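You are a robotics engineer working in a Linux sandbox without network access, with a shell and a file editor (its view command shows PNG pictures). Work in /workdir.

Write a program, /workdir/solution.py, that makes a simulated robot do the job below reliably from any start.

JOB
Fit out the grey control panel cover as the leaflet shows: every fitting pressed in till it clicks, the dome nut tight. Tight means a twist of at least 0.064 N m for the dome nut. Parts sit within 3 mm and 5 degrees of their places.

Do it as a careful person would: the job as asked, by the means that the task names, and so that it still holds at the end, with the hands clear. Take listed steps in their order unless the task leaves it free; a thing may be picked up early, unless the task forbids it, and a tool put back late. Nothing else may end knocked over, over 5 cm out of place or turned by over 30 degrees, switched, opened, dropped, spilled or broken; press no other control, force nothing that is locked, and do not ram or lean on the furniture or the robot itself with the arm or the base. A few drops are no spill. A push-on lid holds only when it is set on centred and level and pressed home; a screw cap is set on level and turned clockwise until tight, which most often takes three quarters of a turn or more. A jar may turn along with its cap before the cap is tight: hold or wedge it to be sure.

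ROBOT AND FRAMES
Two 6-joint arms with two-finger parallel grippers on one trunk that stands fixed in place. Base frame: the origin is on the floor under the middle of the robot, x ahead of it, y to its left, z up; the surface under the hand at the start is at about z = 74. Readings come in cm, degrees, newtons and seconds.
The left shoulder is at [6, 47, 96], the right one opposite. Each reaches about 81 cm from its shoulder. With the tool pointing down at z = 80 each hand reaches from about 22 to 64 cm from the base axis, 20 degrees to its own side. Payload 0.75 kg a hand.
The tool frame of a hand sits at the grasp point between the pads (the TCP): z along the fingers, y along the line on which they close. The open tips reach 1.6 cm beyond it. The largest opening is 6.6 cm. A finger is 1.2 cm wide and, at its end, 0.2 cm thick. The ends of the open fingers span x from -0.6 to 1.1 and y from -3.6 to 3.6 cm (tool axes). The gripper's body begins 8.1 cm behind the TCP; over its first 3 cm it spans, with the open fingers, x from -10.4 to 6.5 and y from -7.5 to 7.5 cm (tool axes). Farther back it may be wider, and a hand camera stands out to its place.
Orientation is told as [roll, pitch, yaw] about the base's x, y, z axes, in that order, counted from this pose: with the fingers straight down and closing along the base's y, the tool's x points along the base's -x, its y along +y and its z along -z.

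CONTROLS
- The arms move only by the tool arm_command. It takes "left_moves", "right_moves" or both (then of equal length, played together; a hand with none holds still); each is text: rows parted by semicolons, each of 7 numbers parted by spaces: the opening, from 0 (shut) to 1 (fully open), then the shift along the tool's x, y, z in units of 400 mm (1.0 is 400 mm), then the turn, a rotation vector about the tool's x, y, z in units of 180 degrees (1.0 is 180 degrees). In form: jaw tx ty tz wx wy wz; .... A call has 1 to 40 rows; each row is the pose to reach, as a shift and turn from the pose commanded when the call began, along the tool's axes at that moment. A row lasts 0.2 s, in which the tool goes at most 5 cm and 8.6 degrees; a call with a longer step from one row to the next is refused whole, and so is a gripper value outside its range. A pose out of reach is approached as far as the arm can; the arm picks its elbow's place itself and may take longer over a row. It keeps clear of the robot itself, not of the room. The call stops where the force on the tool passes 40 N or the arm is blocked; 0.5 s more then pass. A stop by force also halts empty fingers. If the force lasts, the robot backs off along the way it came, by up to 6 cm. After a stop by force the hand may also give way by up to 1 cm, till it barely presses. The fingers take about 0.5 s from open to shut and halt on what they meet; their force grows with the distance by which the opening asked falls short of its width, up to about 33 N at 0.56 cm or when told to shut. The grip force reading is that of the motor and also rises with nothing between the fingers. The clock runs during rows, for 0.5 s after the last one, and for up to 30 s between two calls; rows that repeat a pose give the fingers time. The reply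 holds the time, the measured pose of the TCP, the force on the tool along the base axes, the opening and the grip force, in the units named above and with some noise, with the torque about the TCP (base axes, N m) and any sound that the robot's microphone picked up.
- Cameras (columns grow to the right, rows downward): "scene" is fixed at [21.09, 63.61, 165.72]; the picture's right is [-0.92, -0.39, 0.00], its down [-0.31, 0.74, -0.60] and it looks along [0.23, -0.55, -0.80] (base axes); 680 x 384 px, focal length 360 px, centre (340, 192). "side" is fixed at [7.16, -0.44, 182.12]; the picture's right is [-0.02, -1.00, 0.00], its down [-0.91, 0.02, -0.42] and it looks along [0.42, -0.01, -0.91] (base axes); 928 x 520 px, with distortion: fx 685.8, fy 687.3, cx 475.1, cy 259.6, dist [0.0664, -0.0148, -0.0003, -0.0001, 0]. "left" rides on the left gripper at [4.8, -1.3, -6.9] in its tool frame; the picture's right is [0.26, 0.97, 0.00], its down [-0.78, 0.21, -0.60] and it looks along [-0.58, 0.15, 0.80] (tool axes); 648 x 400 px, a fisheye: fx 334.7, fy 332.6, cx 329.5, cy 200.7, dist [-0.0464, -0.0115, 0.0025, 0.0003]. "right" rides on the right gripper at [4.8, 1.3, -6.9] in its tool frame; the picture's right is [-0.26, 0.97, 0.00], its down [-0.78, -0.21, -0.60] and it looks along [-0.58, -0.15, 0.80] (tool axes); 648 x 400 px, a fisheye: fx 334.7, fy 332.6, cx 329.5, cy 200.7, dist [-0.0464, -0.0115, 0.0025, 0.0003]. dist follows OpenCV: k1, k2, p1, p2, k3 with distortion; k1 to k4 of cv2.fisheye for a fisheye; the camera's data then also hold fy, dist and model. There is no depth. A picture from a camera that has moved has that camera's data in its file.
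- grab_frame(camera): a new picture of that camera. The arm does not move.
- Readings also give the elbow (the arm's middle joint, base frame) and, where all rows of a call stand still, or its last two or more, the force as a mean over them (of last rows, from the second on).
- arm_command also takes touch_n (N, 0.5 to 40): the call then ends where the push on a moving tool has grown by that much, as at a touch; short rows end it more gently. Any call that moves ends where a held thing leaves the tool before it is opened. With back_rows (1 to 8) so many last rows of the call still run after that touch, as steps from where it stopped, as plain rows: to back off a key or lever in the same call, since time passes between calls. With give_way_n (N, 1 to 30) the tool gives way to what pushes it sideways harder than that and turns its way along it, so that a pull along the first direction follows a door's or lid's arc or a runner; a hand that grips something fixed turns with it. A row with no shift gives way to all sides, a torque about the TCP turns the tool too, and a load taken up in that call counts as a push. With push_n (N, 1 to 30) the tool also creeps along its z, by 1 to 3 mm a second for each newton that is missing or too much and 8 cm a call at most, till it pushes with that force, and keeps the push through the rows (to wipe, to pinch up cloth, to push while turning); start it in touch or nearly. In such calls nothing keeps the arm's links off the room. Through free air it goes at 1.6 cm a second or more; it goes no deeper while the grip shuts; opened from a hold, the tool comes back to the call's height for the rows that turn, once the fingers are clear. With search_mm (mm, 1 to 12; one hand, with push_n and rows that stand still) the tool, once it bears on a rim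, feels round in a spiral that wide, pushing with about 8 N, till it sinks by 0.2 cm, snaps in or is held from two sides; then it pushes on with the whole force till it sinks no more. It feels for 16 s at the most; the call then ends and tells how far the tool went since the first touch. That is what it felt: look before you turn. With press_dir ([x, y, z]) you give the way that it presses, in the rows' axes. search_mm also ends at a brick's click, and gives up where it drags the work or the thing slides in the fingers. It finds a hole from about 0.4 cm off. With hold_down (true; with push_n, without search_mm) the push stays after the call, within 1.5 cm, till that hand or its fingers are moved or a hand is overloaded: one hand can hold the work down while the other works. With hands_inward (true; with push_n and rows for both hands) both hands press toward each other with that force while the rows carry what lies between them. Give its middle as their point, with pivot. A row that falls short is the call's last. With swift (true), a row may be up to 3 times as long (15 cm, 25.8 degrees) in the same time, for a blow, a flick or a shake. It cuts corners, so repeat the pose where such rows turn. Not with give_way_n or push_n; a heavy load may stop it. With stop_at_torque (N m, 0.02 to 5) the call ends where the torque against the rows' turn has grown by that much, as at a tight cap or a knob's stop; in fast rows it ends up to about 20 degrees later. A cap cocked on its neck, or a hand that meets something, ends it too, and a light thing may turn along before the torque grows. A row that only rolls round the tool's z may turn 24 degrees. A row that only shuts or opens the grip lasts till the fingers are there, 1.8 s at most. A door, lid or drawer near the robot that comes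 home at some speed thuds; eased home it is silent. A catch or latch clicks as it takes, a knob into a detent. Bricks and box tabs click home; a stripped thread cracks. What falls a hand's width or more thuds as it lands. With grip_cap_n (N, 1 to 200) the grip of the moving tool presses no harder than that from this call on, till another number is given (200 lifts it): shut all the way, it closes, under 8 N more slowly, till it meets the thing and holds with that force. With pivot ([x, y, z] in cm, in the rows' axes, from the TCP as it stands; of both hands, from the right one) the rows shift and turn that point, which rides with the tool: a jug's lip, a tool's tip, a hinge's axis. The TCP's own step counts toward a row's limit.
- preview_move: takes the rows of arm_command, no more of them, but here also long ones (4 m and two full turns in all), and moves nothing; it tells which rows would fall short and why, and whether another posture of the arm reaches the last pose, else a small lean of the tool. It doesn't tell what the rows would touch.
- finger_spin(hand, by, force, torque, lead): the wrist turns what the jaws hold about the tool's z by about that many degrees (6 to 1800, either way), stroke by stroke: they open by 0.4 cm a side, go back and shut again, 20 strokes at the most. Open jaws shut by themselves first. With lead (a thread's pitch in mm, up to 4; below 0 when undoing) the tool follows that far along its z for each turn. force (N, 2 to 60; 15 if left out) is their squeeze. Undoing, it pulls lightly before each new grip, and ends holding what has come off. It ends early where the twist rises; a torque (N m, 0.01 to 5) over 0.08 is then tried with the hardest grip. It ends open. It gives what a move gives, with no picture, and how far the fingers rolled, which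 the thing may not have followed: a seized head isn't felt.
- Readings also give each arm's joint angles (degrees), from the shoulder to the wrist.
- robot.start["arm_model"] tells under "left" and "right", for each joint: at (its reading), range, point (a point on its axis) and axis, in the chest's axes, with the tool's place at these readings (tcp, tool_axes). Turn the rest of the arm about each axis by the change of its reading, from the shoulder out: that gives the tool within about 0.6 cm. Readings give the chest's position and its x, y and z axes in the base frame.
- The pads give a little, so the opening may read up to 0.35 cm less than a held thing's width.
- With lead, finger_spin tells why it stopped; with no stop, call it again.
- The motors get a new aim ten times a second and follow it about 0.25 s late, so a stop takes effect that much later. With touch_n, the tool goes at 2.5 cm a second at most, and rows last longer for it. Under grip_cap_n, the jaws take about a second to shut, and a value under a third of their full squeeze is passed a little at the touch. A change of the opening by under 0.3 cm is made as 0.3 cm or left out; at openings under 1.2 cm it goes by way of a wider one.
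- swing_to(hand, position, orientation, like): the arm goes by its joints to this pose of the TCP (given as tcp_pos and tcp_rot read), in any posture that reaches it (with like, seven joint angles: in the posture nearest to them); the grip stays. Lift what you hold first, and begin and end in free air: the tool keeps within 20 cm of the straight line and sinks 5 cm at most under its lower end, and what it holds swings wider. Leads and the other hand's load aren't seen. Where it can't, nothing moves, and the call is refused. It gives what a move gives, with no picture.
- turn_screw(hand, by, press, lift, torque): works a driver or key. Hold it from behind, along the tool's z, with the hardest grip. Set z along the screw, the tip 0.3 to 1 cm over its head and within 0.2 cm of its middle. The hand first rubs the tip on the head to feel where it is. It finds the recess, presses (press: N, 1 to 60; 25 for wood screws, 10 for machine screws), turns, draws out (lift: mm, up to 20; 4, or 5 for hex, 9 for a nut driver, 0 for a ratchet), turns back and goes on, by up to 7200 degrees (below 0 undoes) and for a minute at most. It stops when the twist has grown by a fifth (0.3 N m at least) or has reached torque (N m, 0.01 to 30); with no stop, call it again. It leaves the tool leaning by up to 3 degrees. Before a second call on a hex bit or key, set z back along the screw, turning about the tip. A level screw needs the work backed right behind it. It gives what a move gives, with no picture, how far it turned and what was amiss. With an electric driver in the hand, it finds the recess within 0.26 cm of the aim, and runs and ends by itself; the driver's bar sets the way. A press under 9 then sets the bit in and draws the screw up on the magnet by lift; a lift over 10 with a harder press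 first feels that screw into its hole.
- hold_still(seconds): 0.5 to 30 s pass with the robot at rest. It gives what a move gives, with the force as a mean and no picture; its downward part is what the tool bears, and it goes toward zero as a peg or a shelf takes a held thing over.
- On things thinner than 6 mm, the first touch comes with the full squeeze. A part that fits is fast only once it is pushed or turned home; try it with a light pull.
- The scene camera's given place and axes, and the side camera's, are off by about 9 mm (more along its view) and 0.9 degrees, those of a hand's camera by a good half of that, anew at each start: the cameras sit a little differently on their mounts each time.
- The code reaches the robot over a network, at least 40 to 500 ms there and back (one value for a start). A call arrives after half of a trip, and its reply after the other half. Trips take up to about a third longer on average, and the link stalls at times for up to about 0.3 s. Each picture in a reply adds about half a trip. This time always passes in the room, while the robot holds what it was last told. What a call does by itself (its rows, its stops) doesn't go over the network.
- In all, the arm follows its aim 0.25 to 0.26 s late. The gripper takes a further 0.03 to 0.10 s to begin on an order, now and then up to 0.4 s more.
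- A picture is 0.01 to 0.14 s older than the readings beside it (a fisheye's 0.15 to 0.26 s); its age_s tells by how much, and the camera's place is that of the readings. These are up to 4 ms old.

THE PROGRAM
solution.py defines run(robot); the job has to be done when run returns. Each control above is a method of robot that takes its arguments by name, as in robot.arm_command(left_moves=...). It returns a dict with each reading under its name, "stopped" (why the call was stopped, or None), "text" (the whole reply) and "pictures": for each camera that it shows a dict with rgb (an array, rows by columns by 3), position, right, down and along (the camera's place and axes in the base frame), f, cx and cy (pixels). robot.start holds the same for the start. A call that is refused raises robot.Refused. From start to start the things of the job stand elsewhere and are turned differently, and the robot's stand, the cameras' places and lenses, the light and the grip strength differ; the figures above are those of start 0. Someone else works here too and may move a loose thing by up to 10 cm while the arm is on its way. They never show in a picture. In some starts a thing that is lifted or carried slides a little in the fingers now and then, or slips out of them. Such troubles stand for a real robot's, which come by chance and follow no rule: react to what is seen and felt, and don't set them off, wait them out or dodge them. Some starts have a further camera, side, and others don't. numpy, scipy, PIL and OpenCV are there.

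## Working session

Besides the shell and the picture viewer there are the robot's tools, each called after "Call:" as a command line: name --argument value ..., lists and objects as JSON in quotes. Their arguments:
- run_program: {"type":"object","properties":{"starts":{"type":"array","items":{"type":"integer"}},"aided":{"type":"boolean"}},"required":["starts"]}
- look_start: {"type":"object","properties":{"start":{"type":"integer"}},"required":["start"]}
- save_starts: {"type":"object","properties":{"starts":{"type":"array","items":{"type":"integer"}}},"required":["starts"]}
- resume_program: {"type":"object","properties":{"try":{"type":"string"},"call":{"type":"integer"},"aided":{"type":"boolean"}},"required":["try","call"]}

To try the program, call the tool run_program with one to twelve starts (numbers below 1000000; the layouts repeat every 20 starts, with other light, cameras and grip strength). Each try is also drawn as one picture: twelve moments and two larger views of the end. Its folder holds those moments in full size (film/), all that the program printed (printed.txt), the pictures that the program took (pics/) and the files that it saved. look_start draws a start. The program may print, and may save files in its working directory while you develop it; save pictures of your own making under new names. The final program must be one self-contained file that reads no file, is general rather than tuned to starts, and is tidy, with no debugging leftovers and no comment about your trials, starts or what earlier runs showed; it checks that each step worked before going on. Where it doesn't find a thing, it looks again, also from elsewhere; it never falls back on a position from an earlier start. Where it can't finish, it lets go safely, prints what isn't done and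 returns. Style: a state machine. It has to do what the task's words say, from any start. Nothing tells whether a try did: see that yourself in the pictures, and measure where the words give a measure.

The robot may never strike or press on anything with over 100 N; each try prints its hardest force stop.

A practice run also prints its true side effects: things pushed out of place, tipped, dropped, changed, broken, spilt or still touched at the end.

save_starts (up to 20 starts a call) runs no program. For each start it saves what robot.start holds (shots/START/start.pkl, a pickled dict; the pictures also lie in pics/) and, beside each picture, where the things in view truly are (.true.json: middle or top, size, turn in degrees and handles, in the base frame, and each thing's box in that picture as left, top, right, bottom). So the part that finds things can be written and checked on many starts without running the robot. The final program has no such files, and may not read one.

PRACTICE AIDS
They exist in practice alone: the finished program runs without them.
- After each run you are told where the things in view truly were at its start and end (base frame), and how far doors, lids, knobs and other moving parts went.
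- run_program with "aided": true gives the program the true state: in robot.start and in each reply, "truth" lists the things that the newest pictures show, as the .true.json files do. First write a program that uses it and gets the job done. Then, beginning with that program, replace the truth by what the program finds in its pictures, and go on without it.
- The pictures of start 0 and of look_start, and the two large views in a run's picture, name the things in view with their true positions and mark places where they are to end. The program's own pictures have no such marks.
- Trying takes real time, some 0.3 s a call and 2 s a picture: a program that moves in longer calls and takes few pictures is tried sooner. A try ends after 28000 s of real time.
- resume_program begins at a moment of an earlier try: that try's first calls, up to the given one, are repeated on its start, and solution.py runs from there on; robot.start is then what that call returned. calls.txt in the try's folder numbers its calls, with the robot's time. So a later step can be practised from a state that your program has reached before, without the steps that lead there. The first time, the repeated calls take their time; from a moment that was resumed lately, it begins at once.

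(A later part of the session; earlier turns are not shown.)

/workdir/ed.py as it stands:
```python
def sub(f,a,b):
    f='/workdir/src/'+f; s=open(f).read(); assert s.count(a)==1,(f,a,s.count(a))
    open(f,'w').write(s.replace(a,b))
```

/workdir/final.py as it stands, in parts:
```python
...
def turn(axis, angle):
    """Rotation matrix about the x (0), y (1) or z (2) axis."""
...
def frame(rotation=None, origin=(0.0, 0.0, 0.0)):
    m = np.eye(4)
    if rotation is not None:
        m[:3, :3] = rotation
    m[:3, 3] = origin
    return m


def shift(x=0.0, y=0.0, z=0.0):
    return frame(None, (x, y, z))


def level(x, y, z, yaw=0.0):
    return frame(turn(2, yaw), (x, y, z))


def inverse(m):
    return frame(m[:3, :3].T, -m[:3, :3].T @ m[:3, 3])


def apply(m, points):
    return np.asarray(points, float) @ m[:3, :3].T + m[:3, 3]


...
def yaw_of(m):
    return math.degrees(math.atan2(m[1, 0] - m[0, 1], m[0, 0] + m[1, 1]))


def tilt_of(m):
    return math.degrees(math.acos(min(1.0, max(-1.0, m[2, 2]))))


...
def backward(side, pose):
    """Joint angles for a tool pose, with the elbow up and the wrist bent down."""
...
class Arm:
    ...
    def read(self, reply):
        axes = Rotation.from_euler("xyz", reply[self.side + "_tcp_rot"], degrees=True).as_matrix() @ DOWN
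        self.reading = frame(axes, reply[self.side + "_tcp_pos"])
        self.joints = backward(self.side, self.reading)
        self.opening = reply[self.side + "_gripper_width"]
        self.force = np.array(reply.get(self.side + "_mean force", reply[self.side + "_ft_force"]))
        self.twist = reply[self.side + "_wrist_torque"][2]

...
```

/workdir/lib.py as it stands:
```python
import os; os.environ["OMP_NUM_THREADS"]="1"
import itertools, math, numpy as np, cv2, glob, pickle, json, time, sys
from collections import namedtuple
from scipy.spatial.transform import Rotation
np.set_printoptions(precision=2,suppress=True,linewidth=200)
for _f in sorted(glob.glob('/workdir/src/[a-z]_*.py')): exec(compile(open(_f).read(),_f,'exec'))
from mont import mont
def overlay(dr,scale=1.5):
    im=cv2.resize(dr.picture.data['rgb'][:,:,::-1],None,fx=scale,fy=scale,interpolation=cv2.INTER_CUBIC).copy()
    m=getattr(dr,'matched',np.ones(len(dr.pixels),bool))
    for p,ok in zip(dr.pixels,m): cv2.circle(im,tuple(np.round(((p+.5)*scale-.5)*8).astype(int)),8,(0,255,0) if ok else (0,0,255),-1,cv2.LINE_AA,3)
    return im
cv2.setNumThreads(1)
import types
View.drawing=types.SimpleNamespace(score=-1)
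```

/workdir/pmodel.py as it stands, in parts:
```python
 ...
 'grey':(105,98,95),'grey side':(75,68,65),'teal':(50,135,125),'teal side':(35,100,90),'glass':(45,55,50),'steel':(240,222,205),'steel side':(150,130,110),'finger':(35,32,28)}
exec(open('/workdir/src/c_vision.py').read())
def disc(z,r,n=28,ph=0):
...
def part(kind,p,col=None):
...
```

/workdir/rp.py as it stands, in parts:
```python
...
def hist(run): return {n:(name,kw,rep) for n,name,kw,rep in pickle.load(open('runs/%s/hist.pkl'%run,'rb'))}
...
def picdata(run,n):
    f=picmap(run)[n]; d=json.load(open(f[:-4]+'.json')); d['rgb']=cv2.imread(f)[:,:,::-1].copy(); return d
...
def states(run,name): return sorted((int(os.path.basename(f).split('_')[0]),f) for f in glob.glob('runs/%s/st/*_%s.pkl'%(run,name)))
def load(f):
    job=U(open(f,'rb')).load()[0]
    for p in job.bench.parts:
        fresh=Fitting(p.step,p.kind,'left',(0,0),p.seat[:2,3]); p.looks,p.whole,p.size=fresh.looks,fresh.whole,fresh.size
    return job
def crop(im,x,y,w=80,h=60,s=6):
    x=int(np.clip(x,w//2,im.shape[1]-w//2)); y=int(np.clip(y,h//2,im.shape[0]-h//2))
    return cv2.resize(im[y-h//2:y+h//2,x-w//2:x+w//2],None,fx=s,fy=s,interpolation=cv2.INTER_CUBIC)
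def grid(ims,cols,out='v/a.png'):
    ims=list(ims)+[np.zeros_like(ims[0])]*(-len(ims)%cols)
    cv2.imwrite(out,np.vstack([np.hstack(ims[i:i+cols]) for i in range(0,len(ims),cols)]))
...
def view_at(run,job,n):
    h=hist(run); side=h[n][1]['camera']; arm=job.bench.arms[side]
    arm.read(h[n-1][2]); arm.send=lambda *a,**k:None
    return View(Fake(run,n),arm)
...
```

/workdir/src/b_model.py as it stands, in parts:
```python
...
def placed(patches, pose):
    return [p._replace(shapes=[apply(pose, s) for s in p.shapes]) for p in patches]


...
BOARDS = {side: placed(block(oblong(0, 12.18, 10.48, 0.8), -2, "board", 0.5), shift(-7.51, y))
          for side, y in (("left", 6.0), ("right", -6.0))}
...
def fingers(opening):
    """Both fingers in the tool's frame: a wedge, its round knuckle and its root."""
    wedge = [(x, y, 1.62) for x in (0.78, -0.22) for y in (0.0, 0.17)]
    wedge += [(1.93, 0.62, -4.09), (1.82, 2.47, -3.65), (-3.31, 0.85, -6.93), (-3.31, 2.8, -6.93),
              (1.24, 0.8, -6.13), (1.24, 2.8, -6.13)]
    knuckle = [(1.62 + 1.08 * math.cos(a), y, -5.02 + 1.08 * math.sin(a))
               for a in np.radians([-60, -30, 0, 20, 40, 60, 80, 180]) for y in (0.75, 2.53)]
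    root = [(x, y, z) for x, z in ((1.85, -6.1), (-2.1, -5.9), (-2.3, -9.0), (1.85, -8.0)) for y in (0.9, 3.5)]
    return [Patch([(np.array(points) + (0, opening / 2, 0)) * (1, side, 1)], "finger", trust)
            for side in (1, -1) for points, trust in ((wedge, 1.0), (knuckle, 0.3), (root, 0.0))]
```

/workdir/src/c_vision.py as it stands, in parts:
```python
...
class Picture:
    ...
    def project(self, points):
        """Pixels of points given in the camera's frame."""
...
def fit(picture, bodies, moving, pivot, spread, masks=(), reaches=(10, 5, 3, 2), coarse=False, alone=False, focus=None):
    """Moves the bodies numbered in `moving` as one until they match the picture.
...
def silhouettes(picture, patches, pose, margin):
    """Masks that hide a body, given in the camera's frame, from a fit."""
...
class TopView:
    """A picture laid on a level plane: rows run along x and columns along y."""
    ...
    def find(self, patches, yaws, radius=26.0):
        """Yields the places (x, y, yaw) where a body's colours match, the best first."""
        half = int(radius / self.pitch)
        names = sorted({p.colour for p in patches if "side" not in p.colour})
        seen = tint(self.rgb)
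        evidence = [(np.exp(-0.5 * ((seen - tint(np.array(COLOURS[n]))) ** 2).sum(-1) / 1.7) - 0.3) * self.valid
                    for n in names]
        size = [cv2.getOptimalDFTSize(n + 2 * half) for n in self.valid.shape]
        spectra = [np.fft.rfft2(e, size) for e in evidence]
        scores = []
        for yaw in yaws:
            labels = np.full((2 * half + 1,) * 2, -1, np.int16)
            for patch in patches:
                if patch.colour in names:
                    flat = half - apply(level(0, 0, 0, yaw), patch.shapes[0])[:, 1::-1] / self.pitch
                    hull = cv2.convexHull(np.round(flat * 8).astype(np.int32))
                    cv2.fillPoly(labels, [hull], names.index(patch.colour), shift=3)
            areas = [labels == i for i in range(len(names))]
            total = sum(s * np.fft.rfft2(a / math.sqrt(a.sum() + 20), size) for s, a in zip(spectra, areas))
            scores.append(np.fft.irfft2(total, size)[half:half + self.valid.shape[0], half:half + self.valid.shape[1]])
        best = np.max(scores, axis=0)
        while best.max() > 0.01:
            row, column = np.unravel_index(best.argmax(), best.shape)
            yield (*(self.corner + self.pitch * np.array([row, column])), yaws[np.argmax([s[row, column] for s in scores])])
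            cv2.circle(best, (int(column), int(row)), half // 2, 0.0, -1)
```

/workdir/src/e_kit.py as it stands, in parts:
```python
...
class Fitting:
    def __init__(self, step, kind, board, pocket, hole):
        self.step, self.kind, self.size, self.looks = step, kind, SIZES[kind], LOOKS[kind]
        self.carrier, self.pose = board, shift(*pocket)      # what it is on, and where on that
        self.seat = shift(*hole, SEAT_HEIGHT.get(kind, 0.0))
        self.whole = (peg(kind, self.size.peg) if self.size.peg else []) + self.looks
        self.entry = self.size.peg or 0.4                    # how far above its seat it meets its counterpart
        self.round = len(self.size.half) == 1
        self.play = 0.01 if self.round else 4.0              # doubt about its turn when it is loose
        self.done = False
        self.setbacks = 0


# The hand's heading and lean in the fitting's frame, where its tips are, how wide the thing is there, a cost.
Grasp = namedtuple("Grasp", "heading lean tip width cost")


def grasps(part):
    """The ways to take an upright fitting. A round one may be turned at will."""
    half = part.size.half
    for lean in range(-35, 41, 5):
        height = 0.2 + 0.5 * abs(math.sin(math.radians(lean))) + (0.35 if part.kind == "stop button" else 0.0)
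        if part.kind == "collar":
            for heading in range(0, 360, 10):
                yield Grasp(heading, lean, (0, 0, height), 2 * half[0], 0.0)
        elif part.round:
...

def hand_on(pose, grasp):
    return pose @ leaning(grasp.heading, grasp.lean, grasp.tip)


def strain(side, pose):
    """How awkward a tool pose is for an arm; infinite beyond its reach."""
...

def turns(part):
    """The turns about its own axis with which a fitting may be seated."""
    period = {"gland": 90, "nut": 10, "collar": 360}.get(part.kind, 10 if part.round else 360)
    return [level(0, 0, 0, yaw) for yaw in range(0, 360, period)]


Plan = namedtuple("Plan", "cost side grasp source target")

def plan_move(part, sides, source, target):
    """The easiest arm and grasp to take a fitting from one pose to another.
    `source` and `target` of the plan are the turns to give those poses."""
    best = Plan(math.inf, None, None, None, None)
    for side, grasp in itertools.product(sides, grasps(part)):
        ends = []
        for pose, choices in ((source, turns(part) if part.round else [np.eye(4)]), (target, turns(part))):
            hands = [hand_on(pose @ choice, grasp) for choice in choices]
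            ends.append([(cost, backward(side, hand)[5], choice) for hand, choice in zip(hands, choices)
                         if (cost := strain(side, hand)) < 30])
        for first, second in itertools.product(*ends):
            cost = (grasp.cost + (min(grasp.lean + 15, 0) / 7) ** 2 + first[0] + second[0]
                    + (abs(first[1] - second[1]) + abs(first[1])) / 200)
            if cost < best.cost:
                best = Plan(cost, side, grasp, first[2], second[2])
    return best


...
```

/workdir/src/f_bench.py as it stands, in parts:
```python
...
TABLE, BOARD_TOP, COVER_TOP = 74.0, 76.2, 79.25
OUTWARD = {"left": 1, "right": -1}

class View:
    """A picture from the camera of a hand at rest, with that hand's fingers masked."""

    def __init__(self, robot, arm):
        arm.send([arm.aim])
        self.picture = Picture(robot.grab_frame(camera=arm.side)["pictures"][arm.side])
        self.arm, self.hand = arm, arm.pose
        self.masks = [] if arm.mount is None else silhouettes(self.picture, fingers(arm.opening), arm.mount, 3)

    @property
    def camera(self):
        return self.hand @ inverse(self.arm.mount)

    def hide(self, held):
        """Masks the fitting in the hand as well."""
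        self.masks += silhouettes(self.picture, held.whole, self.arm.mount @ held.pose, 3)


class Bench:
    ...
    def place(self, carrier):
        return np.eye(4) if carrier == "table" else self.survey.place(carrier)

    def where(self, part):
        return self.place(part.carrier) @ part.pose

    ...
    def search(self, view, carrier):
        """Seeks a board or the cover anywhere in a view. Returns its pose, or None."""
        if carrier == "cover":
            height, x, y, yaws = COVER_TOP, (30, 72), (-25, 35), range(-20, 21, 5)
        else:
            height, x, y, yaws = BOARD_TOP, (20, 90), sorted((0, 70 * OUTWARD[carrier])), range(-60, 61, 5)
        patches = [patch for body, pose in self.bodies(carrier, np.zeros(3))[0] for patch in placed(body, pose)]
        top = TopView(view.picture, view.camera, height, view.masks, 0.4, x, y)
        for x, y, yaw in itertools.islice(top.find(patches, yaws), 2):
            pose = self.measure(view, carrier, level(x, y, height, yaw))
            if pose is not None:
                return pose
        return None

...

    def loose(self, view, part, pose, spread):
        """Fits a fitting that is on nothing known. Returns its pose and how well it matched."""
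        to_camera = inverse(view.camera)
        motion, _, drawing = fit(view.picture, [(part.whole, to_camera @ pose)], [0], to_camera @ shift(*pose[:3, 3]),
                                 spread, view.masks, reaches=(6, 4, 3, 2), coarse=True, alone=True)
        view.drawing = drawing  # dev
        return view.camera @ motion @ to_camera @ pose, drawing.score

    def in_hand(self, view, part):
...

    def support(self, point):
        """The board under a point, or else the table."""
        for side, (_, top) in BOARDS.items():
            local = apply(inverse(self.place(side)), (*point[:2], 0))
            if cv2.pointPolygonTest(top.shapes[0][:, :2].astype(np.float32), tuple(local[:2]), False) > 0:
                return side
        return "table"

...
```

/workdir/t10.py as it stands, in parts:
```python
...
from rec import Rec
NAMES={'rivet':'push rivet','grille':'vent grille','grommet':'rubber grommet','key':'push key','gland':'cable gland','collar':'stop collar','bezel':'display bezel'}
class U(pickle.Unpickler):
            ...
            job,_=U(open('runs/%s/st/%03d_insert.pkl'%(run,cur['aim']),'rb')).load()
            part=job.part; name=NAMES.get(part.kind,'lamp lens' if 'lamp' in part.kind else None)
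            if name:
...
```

View /workdir/v/a.png

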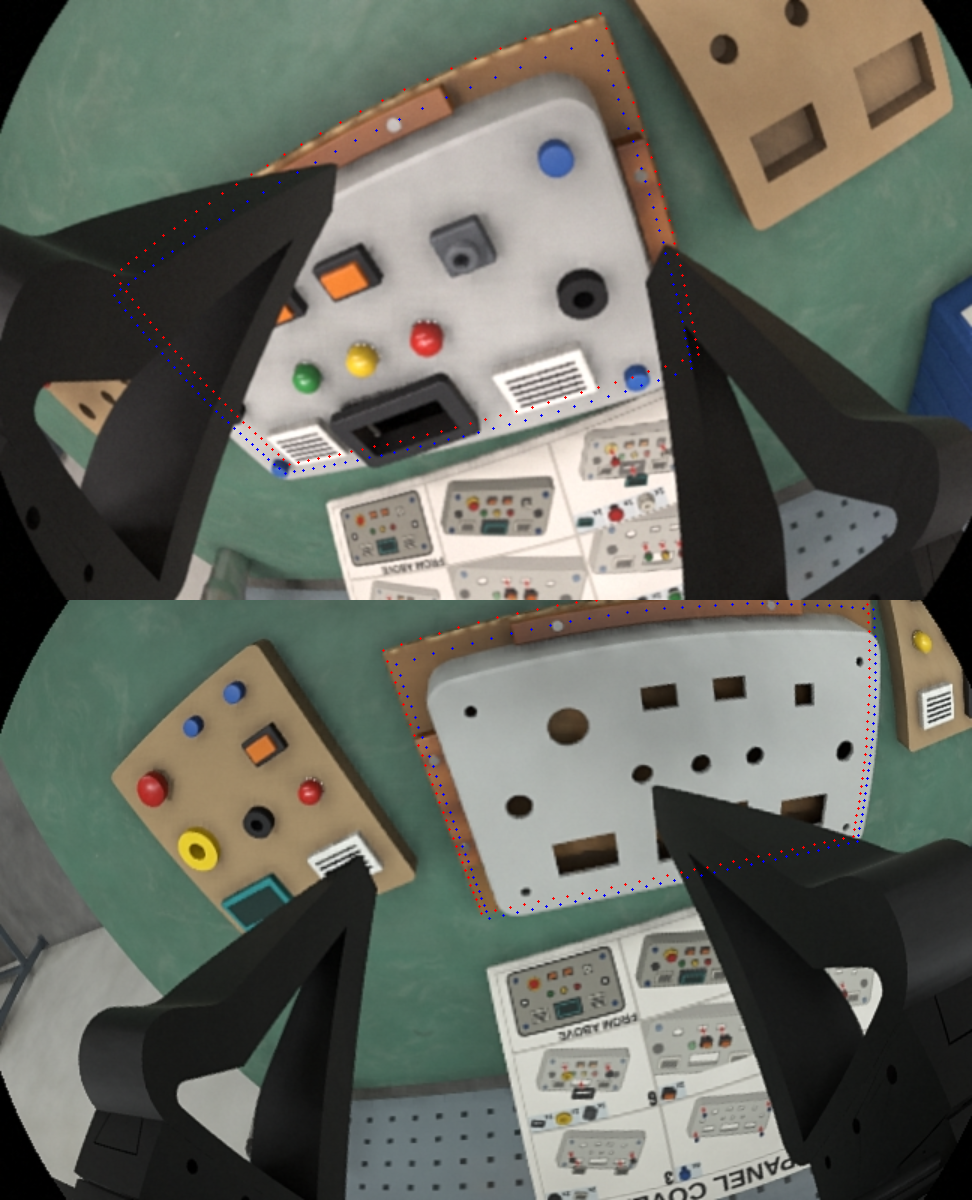

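```bash
cd /workdir && python3 - <<'E'
from ed import sub
# vision: colour likeness of a find
sub('c_vision.py','''        """Yields the places (x, y, yaw) where a body's colours match, the best first."""''',
'''        """Yields the places (x, y, yaw) where a body's colours match, the best first, and how well (up to 1)."""''')
sub('c_vision.py','''            scores.append(np.fft.irfft2(total, size)[half''','''            total /= sum(0.7 * a.sum() / math.sqrt(a.sum() + 20) for a in areas)
            scores.append(np.fft.irfft2(total, size)[half''')
sub('c_vision.py','''            yield (*(self.corner + self.pitch * np.array([row, column])), yaws[np.argmax([s[row, column] for s in scores])])
''','''            yaw = yaws[np.argmax([s[row, column] for s in scores])]
            yield (*(self.corner + self.pitch * np.array([row, column])), yaw, best[row, column])
''')
sub('c_vision.py','while best.max() > 0.01:','while best.max() > 0.001:')
sub('f_bench.py','for x, y, yaw in itertools.islice(top.find(patches, yaws), 2):','for x, y, yaw, _ in itertools.islice(top.find(patches, yaws), 2):')
# model: the hand's bulk
sub('b_model.py','''            for side in (1, -1) for points, trust in ((wedge, 1.0), (knuckle, 0.3), (root, 0.0))]
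''','''            for side in (1, -1) for points, trust in ((wedge, 1.0), (knuckle, 0.3), (root, 0.0))]


def hand_points(opening):
    """Points on the fingers, the camera and the gripper's body that must not run into anything."""
    wedge = np.linspace([(0.78, 0.17, 1.62), (-0.22, 0.17, 1.62)], [(2.7, 2.5, -4.5), (-2.5, 2.5, -4.5)], 7)
    wedge = wedge.reshape(-1, 3) + (0, opening / 2, 0)
    body = [(x, y, -7.9) for x in (-10.4, -5, 0, 6.5) for y in (-7.5, -4, 0, 4, 7.5)]
    return np.vstack([wedge, wedge * (1, -1, 1), body, [(6.2, y, -6.2) for y in (-3, 0, 3)]])
''')
# kit
sub('e_kit.py','''        self.done = False
        self.setbacks = 0
''','''        self.done = False
        self.setbacks = 0

    def resting(self, rotation):
        """Its pose on a floor at height zero when it is turned so."""
        return frame(rotation, (0, 0, -min((patch.shapes[0] @ rotation[2]).min() for patch in self.whole)))

    def rests(self):
        """The ways in which it comes to rest: upright and, if it is small, on its side."""
        sides = {"key": [turn(1, 74), turn(1, 70) @ turn(2, 90)]}.get(self.kind, [turn(1, 92)])
        return [self.resting(rotation) for rotation in [np.eye(3)] + (sides if max(self.size.half) < 2 else [])]


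def lying(pose):
    return tilt_of(pose) > 50
''')
sub('e_kit.py','''def hand_on(pose, grasp):''','''def side_grasps(part, pose):
    """The ways to take a fitting that lies on its side."""
    across = int(abs(pose[2, 0]) > abs(pose[2, 1]))
    heading = 90 * (1 - across) + (180 if pose[2, 1 - across] > 0 else 0)
    for lean in range(48, 110, 4):
        tip = (0, 0, 1.0 if part.kind == "stop button" else 0.55) - 0.25 * (turn(2, heading) @ turn(1, -lean))[:, 2]
        width = 2 * part.size.half[0 if part.round else across]
        yield Grasp(heading, lean, tip, width, 0.0)
        yield Grasp(heading + 180, -lean, tip, width, 0.0)


def hand_on(pose, grasp):''')
sub('e_kit.py','''def turns(part):
    """The turns about its own axis with which a fitting may be seated."""
    period = {"gland": 90, "nut": 10, "collar": 360}.get(part.kind, 10 if part.round else 360)
    return [level(0, 0, 0, yaw) for yaw in range(0, 360, period)]
''','''def turns(part, pose):
    """The turns about its own axis with which a fitting may be given a pose."""
    period = {"gland": 90, "nut": 10, "collar": 360}.get(part.kind, 10 if part.round else 360)
    return [level(0, 0, 0, yaw) for yaw in range(0, 360, 360 if lying(pose) else period)]
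''')
sub('e_kit.py','''def plan_move(part, sides, source, target):
    """The easiest arm and grasp to take a fitting from one pose to another.
    `source` and `target` of the plan are the turns to give those poses."""
    best = Plan(math.inf, None, None, None, None)
    for side, grasp in itertools.product(sides, grasps(part)):
        ends = []
        for pose, choices in ((source, turns(part) if part.round else [np.eye(4)]), (target, turns(part))):
            hands = [hand_on(pose @ choice, grasp) for choice in choices]
            ends.append([(cost, backward(side, hand)[5], choice) for hand, choice in zip(hands, choices)
                         if (cost := strain(side, hand)) < 30])
        for first, second in itertools.product(*ends):
            cost = (grasp.cost + (min(grasp.lean + 15, 0) / 7) ** 2 + first[0] + second[0]
                    + (abs(first[1] - second[1]) + abs(first[1])) / 200)
''','''def plan_move(part, sides, source, target, free):
    """The easiest arm and grasp to take a fitting from one pose to another. `free` tells whether
    the hand has room. `source` and `target` of the plan are the turns to give those poses."""
    best = Plan(math.inf, None, None, None, None)
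    for side, grasp in itertools.product(sides, side_grasps(part, source) if lying(source) else grasps(part)):
        ends = []
        for pose, choices in ((source, turns(part, source) if part.round else [np.eye(4)]), (target, turns(part, target))):
            hands = [hand_on(pose @ choice, grasp) for choice in choices]
            ends.append([(cost + (10 * hand[2, 1]) ** 2 / 3, backward(side, hand)[5], choice)
                         for hand, choice in zip(hands, choices)
                         if (cost := strain(side, hand)) < 30 and free(hand, grasp.width + 1.4)])
        squint = 0.0 if lying(source) else (min(grasp.lean + 15, 0) / 7) ** 2      # the camera looks on too flatly
        for first, second in itertools.product(*ends):
            cost = grasp.cost + squint + first[0] + second[0] + (abs(first[1] - second[1]) + abs(first[1])) / 200
''')
# bench
s=open('src/f_bench.py').read()
i=s.index('    def support(self, point):')
s=s[:i]+'''    def blocks(self):
        """The boards, the cover and its fixture as boxes: the middle of the top face, and its half sizes."""
        boards = [(self.place(side) @ shift(-7.51, 6.0 * OUTWARD[side]), (12.18, 10.48)) for side in BOARDS]
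        cover = self.place("cover")
        return boards + [(cover, (10.27, 17.3)), (cover @ shift(z=BOARD_TOP - COVER_TOP), (12.8, 19.8))]

    def room(self, part):
        """A test of whether a hand, so wide open, keeps clear of everything but this fitting."""
        boxes = self.blocks() + [(self.where(other) @ shift(z=other.size.height), (other.size.half * 2)[:2])
                                 for other in self.parts if other is not part and other.carrier in self.found]
        floor = relief(boxes)

        def free(hand, opening):
            points = apply(hand, hand_points(min(opening, FULL_OPENING)))
            return (points[:, 2] > floor(points)).all()
        return free

    def spot(self, view, part, last):
        """Seeks a stray fitting around its last pose, at rest on the table, a board or the cover.
        Returns its pose, or None."""
        to_camera, masks, floor = inverse(view.camera), list(view.masks), relief(self.blocks())
        for other in self.parts:
            if other is not part and other.carrier in self.found:
                masks += silhouettes(view.picture, other.looks, to_camera @ self.where(other), 2)
        faces = [patch._replace(colour=patch.colour.split()[0]) for patch in part.whole if patch.trust >= 0.7
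                 and len(patch.shapes) == 1 and patch.colour != "board side"]
        best, most = None, 0.55
        for height, rest in itertools.product((TABLE, BOARD_TOP, COVER_TOP), part.rests()):
            yaws = range(0, 360, 15) if lying(rest) else [0] if part.round else sorted(range(-90, 90, 10), key=abs)
            top = TopView(view.picture, view.camera, height + rest[2, 3] + 0.7 * part.size.height * rest[2, 2], masks,
                          0.15, *(last[:2, 3:] + (-20, 20)))
            for x, y, yaw, likeness in itertools.islice(top.find(placed(faces, rest), yaw_of(last) + np.array(yaws), 6.0), 4):
                pose = level(x, y, height, yaw) @ rest
                if likeness > 0.2 and abs(floor(pose[None, :3, 3])[0] - height) < 1:
                    pose, score = self.loose(view, part, pose)
                    note("spot", height, "%.0f" % tilt_of(rest), np.array([x, y, yaw]), pose[:3, 3], "%.0f %.2f %.2f" % (tilt_of(pose), likeness, score))  # dev
                    if score * min(0.7 + likeness / 2, 1) > most:
                        best, most = pose, score * min(0.7 + likeness / 2, 1)
        return best
'''
open('src/f_bench.py','w').write(s)
sub('f_bench.py','''class View:''','''def relief(boxes):
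    """The height of the table with level boxes on it, as a function of points."""
    poses, halves = np.array([pose for pose, _ in boxes]), np.array([half for _, half in boxes])

    def heights(points):
        local = np.einsum("bnk,bkj->bnj", points[:, :2] - poses[:, None, :2, 3], poses[:, :2, :2])
        return np.where((np.abs(local) < halves[:, None]).all(2), poses[:, 2, 3, None], TABLE).max(0)
    return heights


class View:''')
sub('f_bench.py','''    def loose(self, view, part, pose, spread):
        """Fits a fitting that is on nothing known. Returns its pose and how well it matched."""
        to_camera = inverse(view.camera)
        motion, _, drawing = fit(view.picture, [(part.whole, to_camera @ pose)], [0], to_camera @ shift(*pose[:3, 3]),
                                 spread, view.masks, reaches=(6, 4, 3, 2), coarse=True, alone=True)
        view.drawing = drawing  # dev
        return view.camera @ motion @ to_camera @ pose, drawing.score
''','''    def loose(self, view, part, pose):
        """Fits a fitting that is in no known place, allowing for it resting askew if need be.
        Returns its pose and how well it matched."""
        to_camera, play, fits = inverse(view.camera), 6.0 if lying(pose) else part.play, []
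        for spread, penalty in (((0.4, 0.4, 0.03, 0.1, 0.1, play), 0.0), ((0.5, 0.5, 0.6, 9.0, 9.0, play), 0.1)):
            motion, _, drawing = fit(view.picture, [(part.whole, to_camera @ pose)], [0], to_camera @ shift(*pose[:3, 3]),
                                     spread, view.masks, reaches=(6, 4, 3, 2), coarse=True, alone=True)
            fits.append((view.camera @ motion @ to_camera @ pose, drawing.score - penalty))
            if not fits[1:] or fits[1][1] > fits[0][1]: view.drawing = drawing  # dev
            if drawing.score > 0.8:
                break
        return max(fits, key=lambda result: result[1])
''')
E
cat > t19.py <<'E'
from rp import *
import lib
NAME={'rivet':'push rivet','grille':'vent grille','grommet':'rubber grommet','key':'push key','gland':'cable gland','bezel':'display bezel','collar':'stop collar'}
def cases():
    for s in (121,126,132):
        run='030_start%d'%s; h=hist(run); prev=h[14][2].get('truth') ; 
        for n,f in states(run,'dropped'):
            m=next(k for k in range(n+1,n+8) if h[k][0]=='grab_frame')
            yield run,n,m,f
ims=[]
sel=sys.argv[1:]
for i,(run,n,m,f) in enumerate(cases()):
    if sel and str(i) not in sel: continue
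    j=load(f); p=j.part; b=j.bench; last=j.arm.pose@p.pose; h=hist(run)
    v=view_at(run,j,m); p.carrier=None
    if sel: lib.note=lambda *a:print('   ',*a)
    t0=time.time(); pose=b.spot(v,p,last); dt=time.time()-t0
    name=NAME.get(p.kind,'lamp lens' if 'lamp' in p.kind else '')
    T=[x for x in h[m][2]['truth'] if x['name']==name]
    if pose is not None:
        c=apply(pose,(0,0,(p.size.height-p.size.peg)/2))
        t=min(T,key=lambda x:math.dist(x['centre'],c)) if T else None
        print(i,p.kind,c,'%.0f'%tilt_of(pose),'' if t is None else 'err %s tilt %d'%(c-t['centre'],t['tilt']),'%.1fs'%dt)
        b.loose(v,p,pose); q=v.picture.project(apply(inverse(v.camera),c)); im=crop(overlay(v.drawing,2),*(q*2),160,130,1)
    else:
        print(i,p.kind,'NONE',last[:2,3],[(x['centre'],x['tilt']) for x in T if math.dist(x['centre'][:2],last[:2,3])<22]); im=cv2.resize(v.picture.data['rgb'][:,:,::-1],(160,130))
    ims.append(cv2.putText(im.copy(),str(i),(2,12),0,0.45,(255,255,255)))
grid(ims,10)
E
python3 t19.py
```

```text
0 rivet [52.92 23.92 76.88] 92 err [-0.38  0.32 -0.42] tilt 71 0.7s
1 rivet [33.   37.27 77.35] 0 err [-1.2   0.37  1.35] tilt 0 0.8s
2 rivet [ 44.72 -19.28  75.15] 0 err [ 0.62  0.62 -2.15] tilt 0 0.6s
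3 rivet [ 45.03 -19.78  75.15] 0 err [ 0.93  0.12 -2.15] tilt 0 0.6s
4 grille NONE [58.57 -9.99] [([65.7, -24.1, 75.0], 0)]
5 grommet [52.78 -8.31 80.64] 92 err [-0.62  0.19  0.84] tilt 25 1.5s
6 grille NONE [53.74 33.49] [([51.5, 36.0, 77.1], 14)]
7 grommet [44.27 44.19 77.15] 0 err [-0.73  0.19  0.05] tilt 0 1.3s
8 green lamp [53.24  6.18 80.65] 0 err [-0.56  0.28  0.05] tilt 0 0.7s
9 yellow lamp NONE [52.74 18.02] [([53.8, 5.9, 80.6], 0)]
10 red lamp [ 49.42 -23.72  77.6 ] 0 err [-1.08 -0.02  1.2 ] tilt 0 0.8s
11 key NONE [48.61 -9.27] [([51.8, -18.6, 75.2], 74)]
12 key [38.71 33.57 77.52] 0 err [-1.39  0.07  1.32] tilt 0 2.0s
13 gland NONE [42.48 34.68] [([39.4, 39.4, 77.7], 0)]
14 bezel [57.5   7.09 80.25] 0 err [-0.5   0.19  0.05] tilt 0 0.8s
15 collar NONE [ 50.69 -26.94] [([48.7, -34.7, 77.0], 0)]
16 stop button [ 45.29 -17.97  75.49] 79  0.9s
17 window [43.11 -6.04 80.27] 0  0.3s
18 nut NONE [47.79 14.25] []
19 rivet [49.77 27.71 75.15] 0 err [ 0.47 -0.39  0.05] tilt 180 0.4s
20 rivet [50.38 27.28 74.84] 92 err [ 1.08 -0.82 -0.26] tilt 180 0.5s
21 rivet [ 54.89 -14.83  77.35] 0 err [ 0.19 -0.43 -0.45] tilt 0 0.4s
22 rivet [ 55.07 -14.97  77.35] 0 err [ 0.37 -0.57 -0.45] tilt 0 0.6s
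23 grille NONE [ 60.23 -23.71] [([60.1, -23.9, 76.2], 0)]
24 grommet [ 53.51 -10.26  80.2 ] 0 err [ 0.11 -0.66  0.1 ] tilt 0 1.4s
25 grille NONE [58.47 35.13] [([57.6, 36.6, 76.2], 0)]
26 grommet [53.64 17.82 80.05] 2 err [ 0.34 -0.58  0.15] tilt 28 1.4s
27 green lamp NONE [54.94  7.56] []
28 yellow lamp [55.16 10.97 80.65] 0 err [ 0.56 -0.63  0.05] tilt 0 0.9s
29 red lamp NONE [33.01  2.94] [([33.7, -1.7, 75.4], 163)]
30 key [49.67 -7.09 80.57] 0 err [ 0.07 -0.59  0.07] tilt 0 2.5s
31 key [46.29 31.23 77.32] 74 err [ 0.99 -0.37 -0.08] tilt 74 2.0s
32 gland [49.76 19.82 80.8 ] 0 err [ 0.66 -0.48  0.1 ] tilt 0 1.3s
33 bezel [62.24 17.83 80.25] 0 err [ 0.54 -0.77  0.05] tilt 0 1.1s
34 collar [ 49.61 -18.01  74.85] 0 err [ 0.21 -0.41 -0.55] tilt 30 0.2s
35 stop button [ 43.5  -35.7   77.75] 0  0.4s
36 window [38.51 -1.15 75.02] 0  0.5s
37 nut NONE [48.93 13.44] []
38 rivet [50.12 26.62 74.84] 92 err [-0.48  0.02  0.04] tilt 92 0.4s
39 rivet [50.01 27.01 74.84] 92 err [-0.59  0.41  0.04] tilt 92 0.7s
40 rivet [ 58.19 -10.54  80.4 ] 0 err [-0.41  0.06 -0.  ] tilt 0 0.6s
41 rivet [ 38.97 -19.97  77.35] 0 err [-0.33 -0.17  0.05] tilt 0 1.0s
42 grille [ 50.5  -27.61  77.2 ] 0 err [-0.8   0.09  1.  ] tilt 0 1.2s
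43 grommet [ 48.35 -23.52  77.15] 0 err [-0.15  0.08  0.05] tilt 0 1.3s
44 grille NONE [58.33 14.74] [([58.7, 14.4, 79.7], 10)]
45 grommet [57.   27.42 75.39] 92 err [-0.5   0.32  0.19] tilt 90 1.5s
46 green lamp [58.19 35.2  77.6 ] 0 err [-0.41  0.2   0.  ] tilt 0 0.7s
47 yellow lamp NONE [54.46  9.37] [([57.3, 29.7, 77.2], 96)]
48 red lamp [ 45.35 -21.79  77.6 ] 0 err [0.05 0.01 0.  ] tilt 0 0.8s
49 key [ 46.13 -11.68  80.57] 0 err [-0.07  0.02  0.07] tilt 0 1.9s
50 key [52.55 29.99 77.53] 0 err [-0.45  0.09  0.03] tilt 0 1.4s
51 gland [48.96 17.33 80.8 ] 0 err [-0.54  0.43  0.1 ] tilt 0 1.0s
52 bezel NONE [62.18 10.93] [([72.6, 24.0, 75.0], 180)]
53 collar [ 49.82 -18.77  74.85] 0 err [0.02 0.13 0.05] tilt 0 0.1s
54 stop button [48.35 -5.39 80.8 ] 0  0.5s
55 window NONE [38.36 -2.11] []
56 nut [49.22 44.48 77.1 ] 0  1.2s
```

View /workdir/v/a.png

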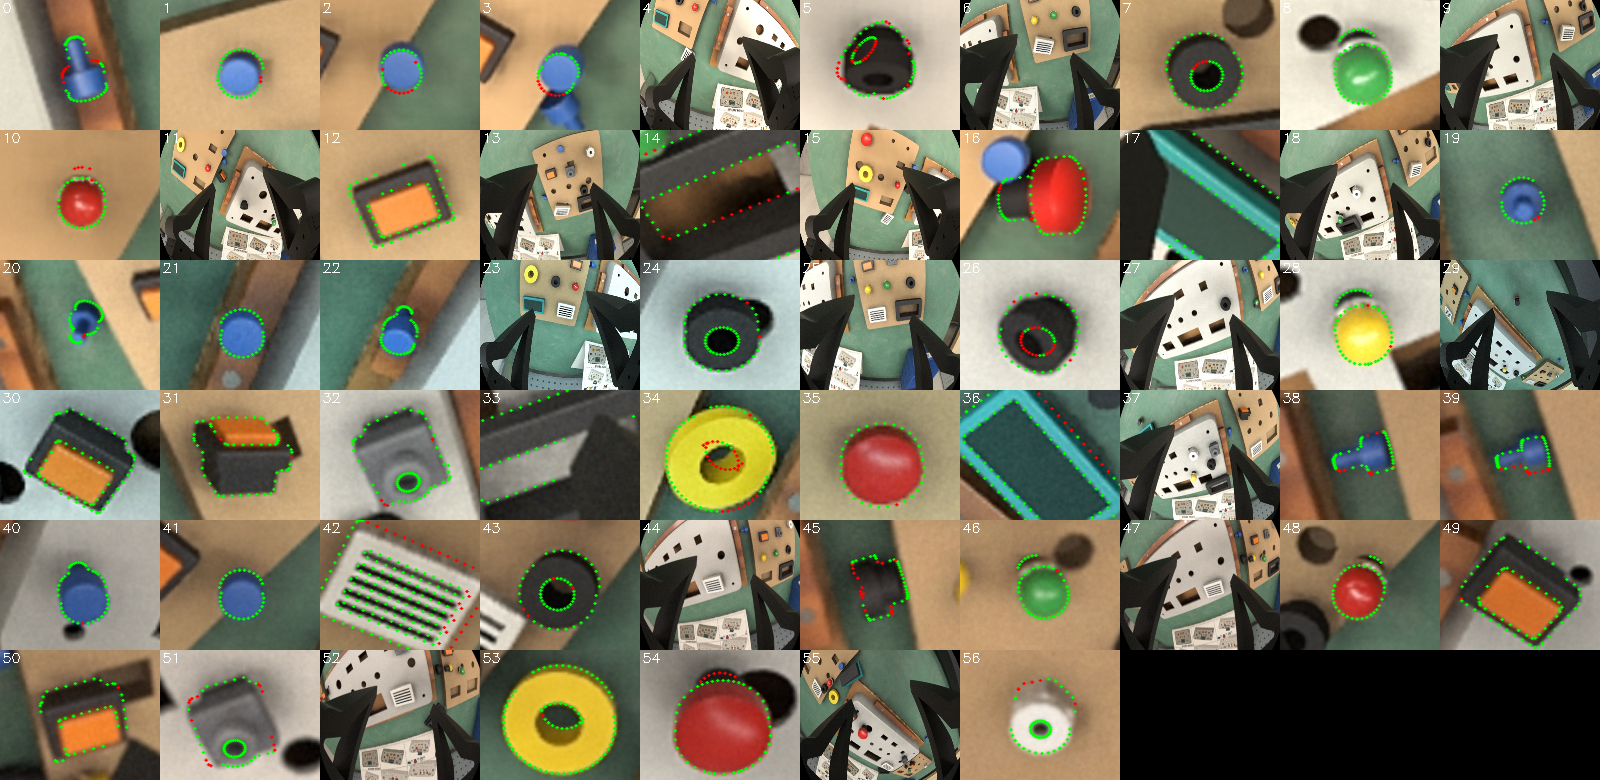

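```bash
cd /workdir && sed -i 's/if likeness > 0.2 and abs/if likeness > 0.05 and abs/' src/f_bench.py && python3 t19.py 6 11 13 15 18 23 25 37 44 47 55 5 | cut -c1-110 | awk '/spot/{ if ($NF>0.4 || $(NF-1)>0.25) print; next} {print}'; sed -i 's/if likeness > 0.05 and abs/if likeness > 0.2 and abs/' src/f_bench.py; python3 - <<'E'
import os; os.chdir('/workdir')
from rp import *
C=[]
for s in (121,126,132):
    run='030_start%d'%s; h=hist(run)
    for n,f in states(run,'dropped'): C.append((run,next(k for k in range(n+1,n+8) if h[k][0]=='grab_frame')))
grid([cv2.resize(picdata(*C[i])['rgb'][:,:,::-1],None,fx=0.8,fy=0.8) for i in (6,11,13,15,18,47)],3)
E
```

```text
    spot 74.0 0 [  44.6   -17.99 -139.39] [ 45.12 -18.3   74.9 ] 0 0.46 0.23
    spot 74.0 0 [  48.95  -19.19 -139.39] [ 48.49 -19.02  74.9 ] 0 0.34 0.22
    spot 74.0 0 [  47.15  -16.19 -139.39] [ 47.17 -16.22  74.9 ] 0 0.32 0.13
    spot 74.0 92 [ 43.85 -18.14 -79.39] [ 43.79 -18.33  75.39] 92 0.52 0.31
    spot 74.0 92 [ 48.95 -19.19 -94.39] [ 48.52 -19.3   75.24] 91 0.40 0.40
    spot 74.0 92 [ 46.1  -16.04  85.61] [ 46.12 -15.93  75.39] 92 0.36 0.23
    spot 79.25 0 [  52.7    -8.39 -139.39] [52.67 -8.5  80.15] 0 0.54 0.69
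    spot 79.25 92 [  53.     -7.94 -109.39] [52.8  -8.26 80.64] 92 0.57 0.75
5 grommet [52.78 -8.31 80.64] 92 err [-0.62  0.19  0.84] tilt 25 1.6s
    spot 74.0 0 [ 70.04  31.19 -79.87] [70.12 31.6  75.  ] 0 0.82 0.33
    spot 74.0 0 [71.54 18.14  0.13] [71.57 17.93 75.  ] 0 0.81 0.49
    spot 74.0 0 [69.29 28.19 10.13] [69.64 27.73 75.72] 3 0.76 0.40
    spot 79.25 0 [44.24 16.34  0.13] [43.56 16.33 80.25] 0 0.81 0.07
    spot 79.25 0 [44.24 19.64  0.13] [44.31 19.85 80.25] 0 0.80 0.13
6 grille NONE [53.74 33.49] [([51.5, 36.0, 77.1], 14)]
    spot 74.0 0 [ 50.21 -17.87 -32.88] [ 50.76 -18.63  75.84] 5 0.28 0.47
    spot 74.0 74 [ 51.86 -18.62 147.12] [ 51.42 -19.03  74.81] 66 0.49 0.35
    spot 74.0 70 [ 51.41 -18.92 132.12] [ 50.96 -18.99  75.57] 70 0.41 0.39
    spot 76.2 0 [ 49.16 -14.12   7.12] [ 48.17 -13.54  77.08] 6 0.15 0.45
    spot 76.2 0 [ 56.81 -14.12 -92.88] [ 56.73 -14.03  77.55] 0 0.15 0.41
    spot 76.2 70 [ 48.86 -12.92 312.12] [ 48.29 -13.11  77.77] 70 0.26 0.30
    spot 79.25 74 [ 52.31  -8.42 192.12] [52.48 -8.31 80.62] 70 0.24 0.44
    spot 79.25 70 [ 51.86  -8.87 207.12] [51.99 -8.9  80.82] 70 0.24 0.50
11 key NONE [48.61 -9.27] [([51.8, -18.6, 75.2], 74)]
    spot 74.0 0 [30.73 31.03  8.43] [31.11 31.12 75.2 ] 0 0.75 0.13
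    spot 74.0 0 [31.78 28.03 38.43] [31.77 28.03 75.2 ] 0 0.71 0.00
    spot 74.0 0 [33.73 51.28  8.43] [33.73 51.55 75.2 ] 0 0.71 0.15
    spot 74.0 92 [30.73 32.38  8.43] [31.04 32.46 75.34] 92 0.76 0.07
    spot 74.0 92 [ 31.33  29.38 128.43] [31.62 29.52 75.34] 92 0.75 0.24
    spot 74.0 92 [ 34.33  51.73 278.43] [34.31 51.81 75.34] 92 0.72 0.05
    spot 76.2 0 [38.38 39.43 28.43] [38.67 39.54 77.4 ] 0 0.75 0.37
    spot 76.2 92 [ 38.83  39.58 188.43] [38.77 39.52 77.54] 92 0.91 0.52
13 gland NONE [42.48 34.68] [([39.4, 39.4, 77.7], 0)]
15 collar NONE [ 50.69 -26.94] [([48.7, -34.7, 77.0], 0)]
    spot 79.25 0 [62.59 22.45 -9.79] [62.92 22.74 79.9 ] 4 0.96 0.33
    spot 79.25 0 [43.09 21.1  -9.79] [43.19 21.26 79.25] 0 0.96 0.20
    spot 79.25 0 [ 52.54   3.85 -99.79] [52.83  3.82 79.25] 0 0.95 0.23
    spot 79.25 92 [51.49  4.   40.21] [51.71  3.92 80.66] 92 0.96 0.31
    spot 79.25 92 [ 42.94  22.   295.21] [42.88 21.94 80.66] 92 0.96 0.20
18 nut NONE [47.79 14.25] []
    spot 74.0 0 [ 77.28 -12.51 -92.5 ] [ 77.4  -12.43  75.  ] 0 0.49 0.29
    spot 79.25 0 [ 48.48 -11.31   7.5 ] [ 48.57 -12.02  80.25] 0 0.51 0.09
    spot 79.25 0 [46.53 -8.91 47.5 ] [46.74 -8.81 80.25] 0 0.48 0.05
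23 grille NONE [ 60.23 -23.71] [([60.1, -23.9, 76.2], 0)]
    spot 74.0 0 [76.42 23.68  0.84] [76.59 23.69 75.  ] 0 0.72 0.25
    spot 74.0 0 [76.27 20.68  0.84] [76.38 20.69 75.  ] 0 0.67 0.32
    spot 79.25 0 [46.42 18.28 90.84] [46.19 19.48 79.01] 1 0.81 0.09
    spot 79.25 0 [49.12 19.63 90.84] [49.14 20.36 80.25] 0 0.78 0.14
25 grille NONE [58.47 35.13] [([57.6, 36.6, 76.2], 0)]
    spot 79.25 0 [49.03 16.99 -0.83] [49.02 17.03 79.25] 0 0.99 0.07
    spot 79.25 0 [  46.78   20.59 -110.83] [46.8  20.72 79.25] 0 0.98 0.21
    spot 79.25 0 [57.13 18.94 -0.83] [56.98 19.01 79.25] 0 0.98 0.23
    spot 79.25 0 [53.23 20.44 59.17] [53.78 20.55 79.25] 0 0.97 0.21
    spot 79.25 92 [ 49.93  16.84 174.17] [50.56 17.17 81.29] 88 0.99 0.08
    spot 79.25 92 [46.93 16.69  9.17] [46.93 16.68 80.66] 92 0.99 0.04
    spot 79.25 92 [ 47.83  19.84 189.17] [47.76 20.61 80.66] 92 0.98 0.21
    spot 79.25 92 [ 58.18  18.49 189.17] [57.84 17.99 80.66] 92 0.98 0.23
37 nut NONE [48.93 13.44] []
    spot 79.25 0 [ 47.78  18.59 -19.05] [47.71 18.36 80.25] 0 0.74 0.01
    spot 79.25 0 [46.13 11.99 80.95] [45.95 11.77 80.25] 0 0.73 0.05
    spot 79.25 0 [50.03 16.49 30.95] [49.68 16.28 80.25] 0 0.71 0.01
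    spot 79.25 0 [58.73 12.29 80.95] [58.98 13.11 80.25] 0 0.69 0.20
44 grille NONE [58.33 14.74] [([58.7, 14.4, 79.7], 10)]
    spot 74.0 92 [ 57.71  28.37 444.05] [57.87 29.31 75.07] 92 0.29 0.58
    spot 76.2 92 [ 50.81  24.77 264.05] [50.38 24.47 77.26] 92 0.15 0.46
47 yellow lamp NONE [54.46  9.37] [([57.3, 29.7, 77.2], 96)]
    spot 74.0 0 [ 40.56 -16.56  57.66] [ 40.59 -17.14  75.35] 0 0.09 0.60
55 window NONE [38.36 -2.11] []
```

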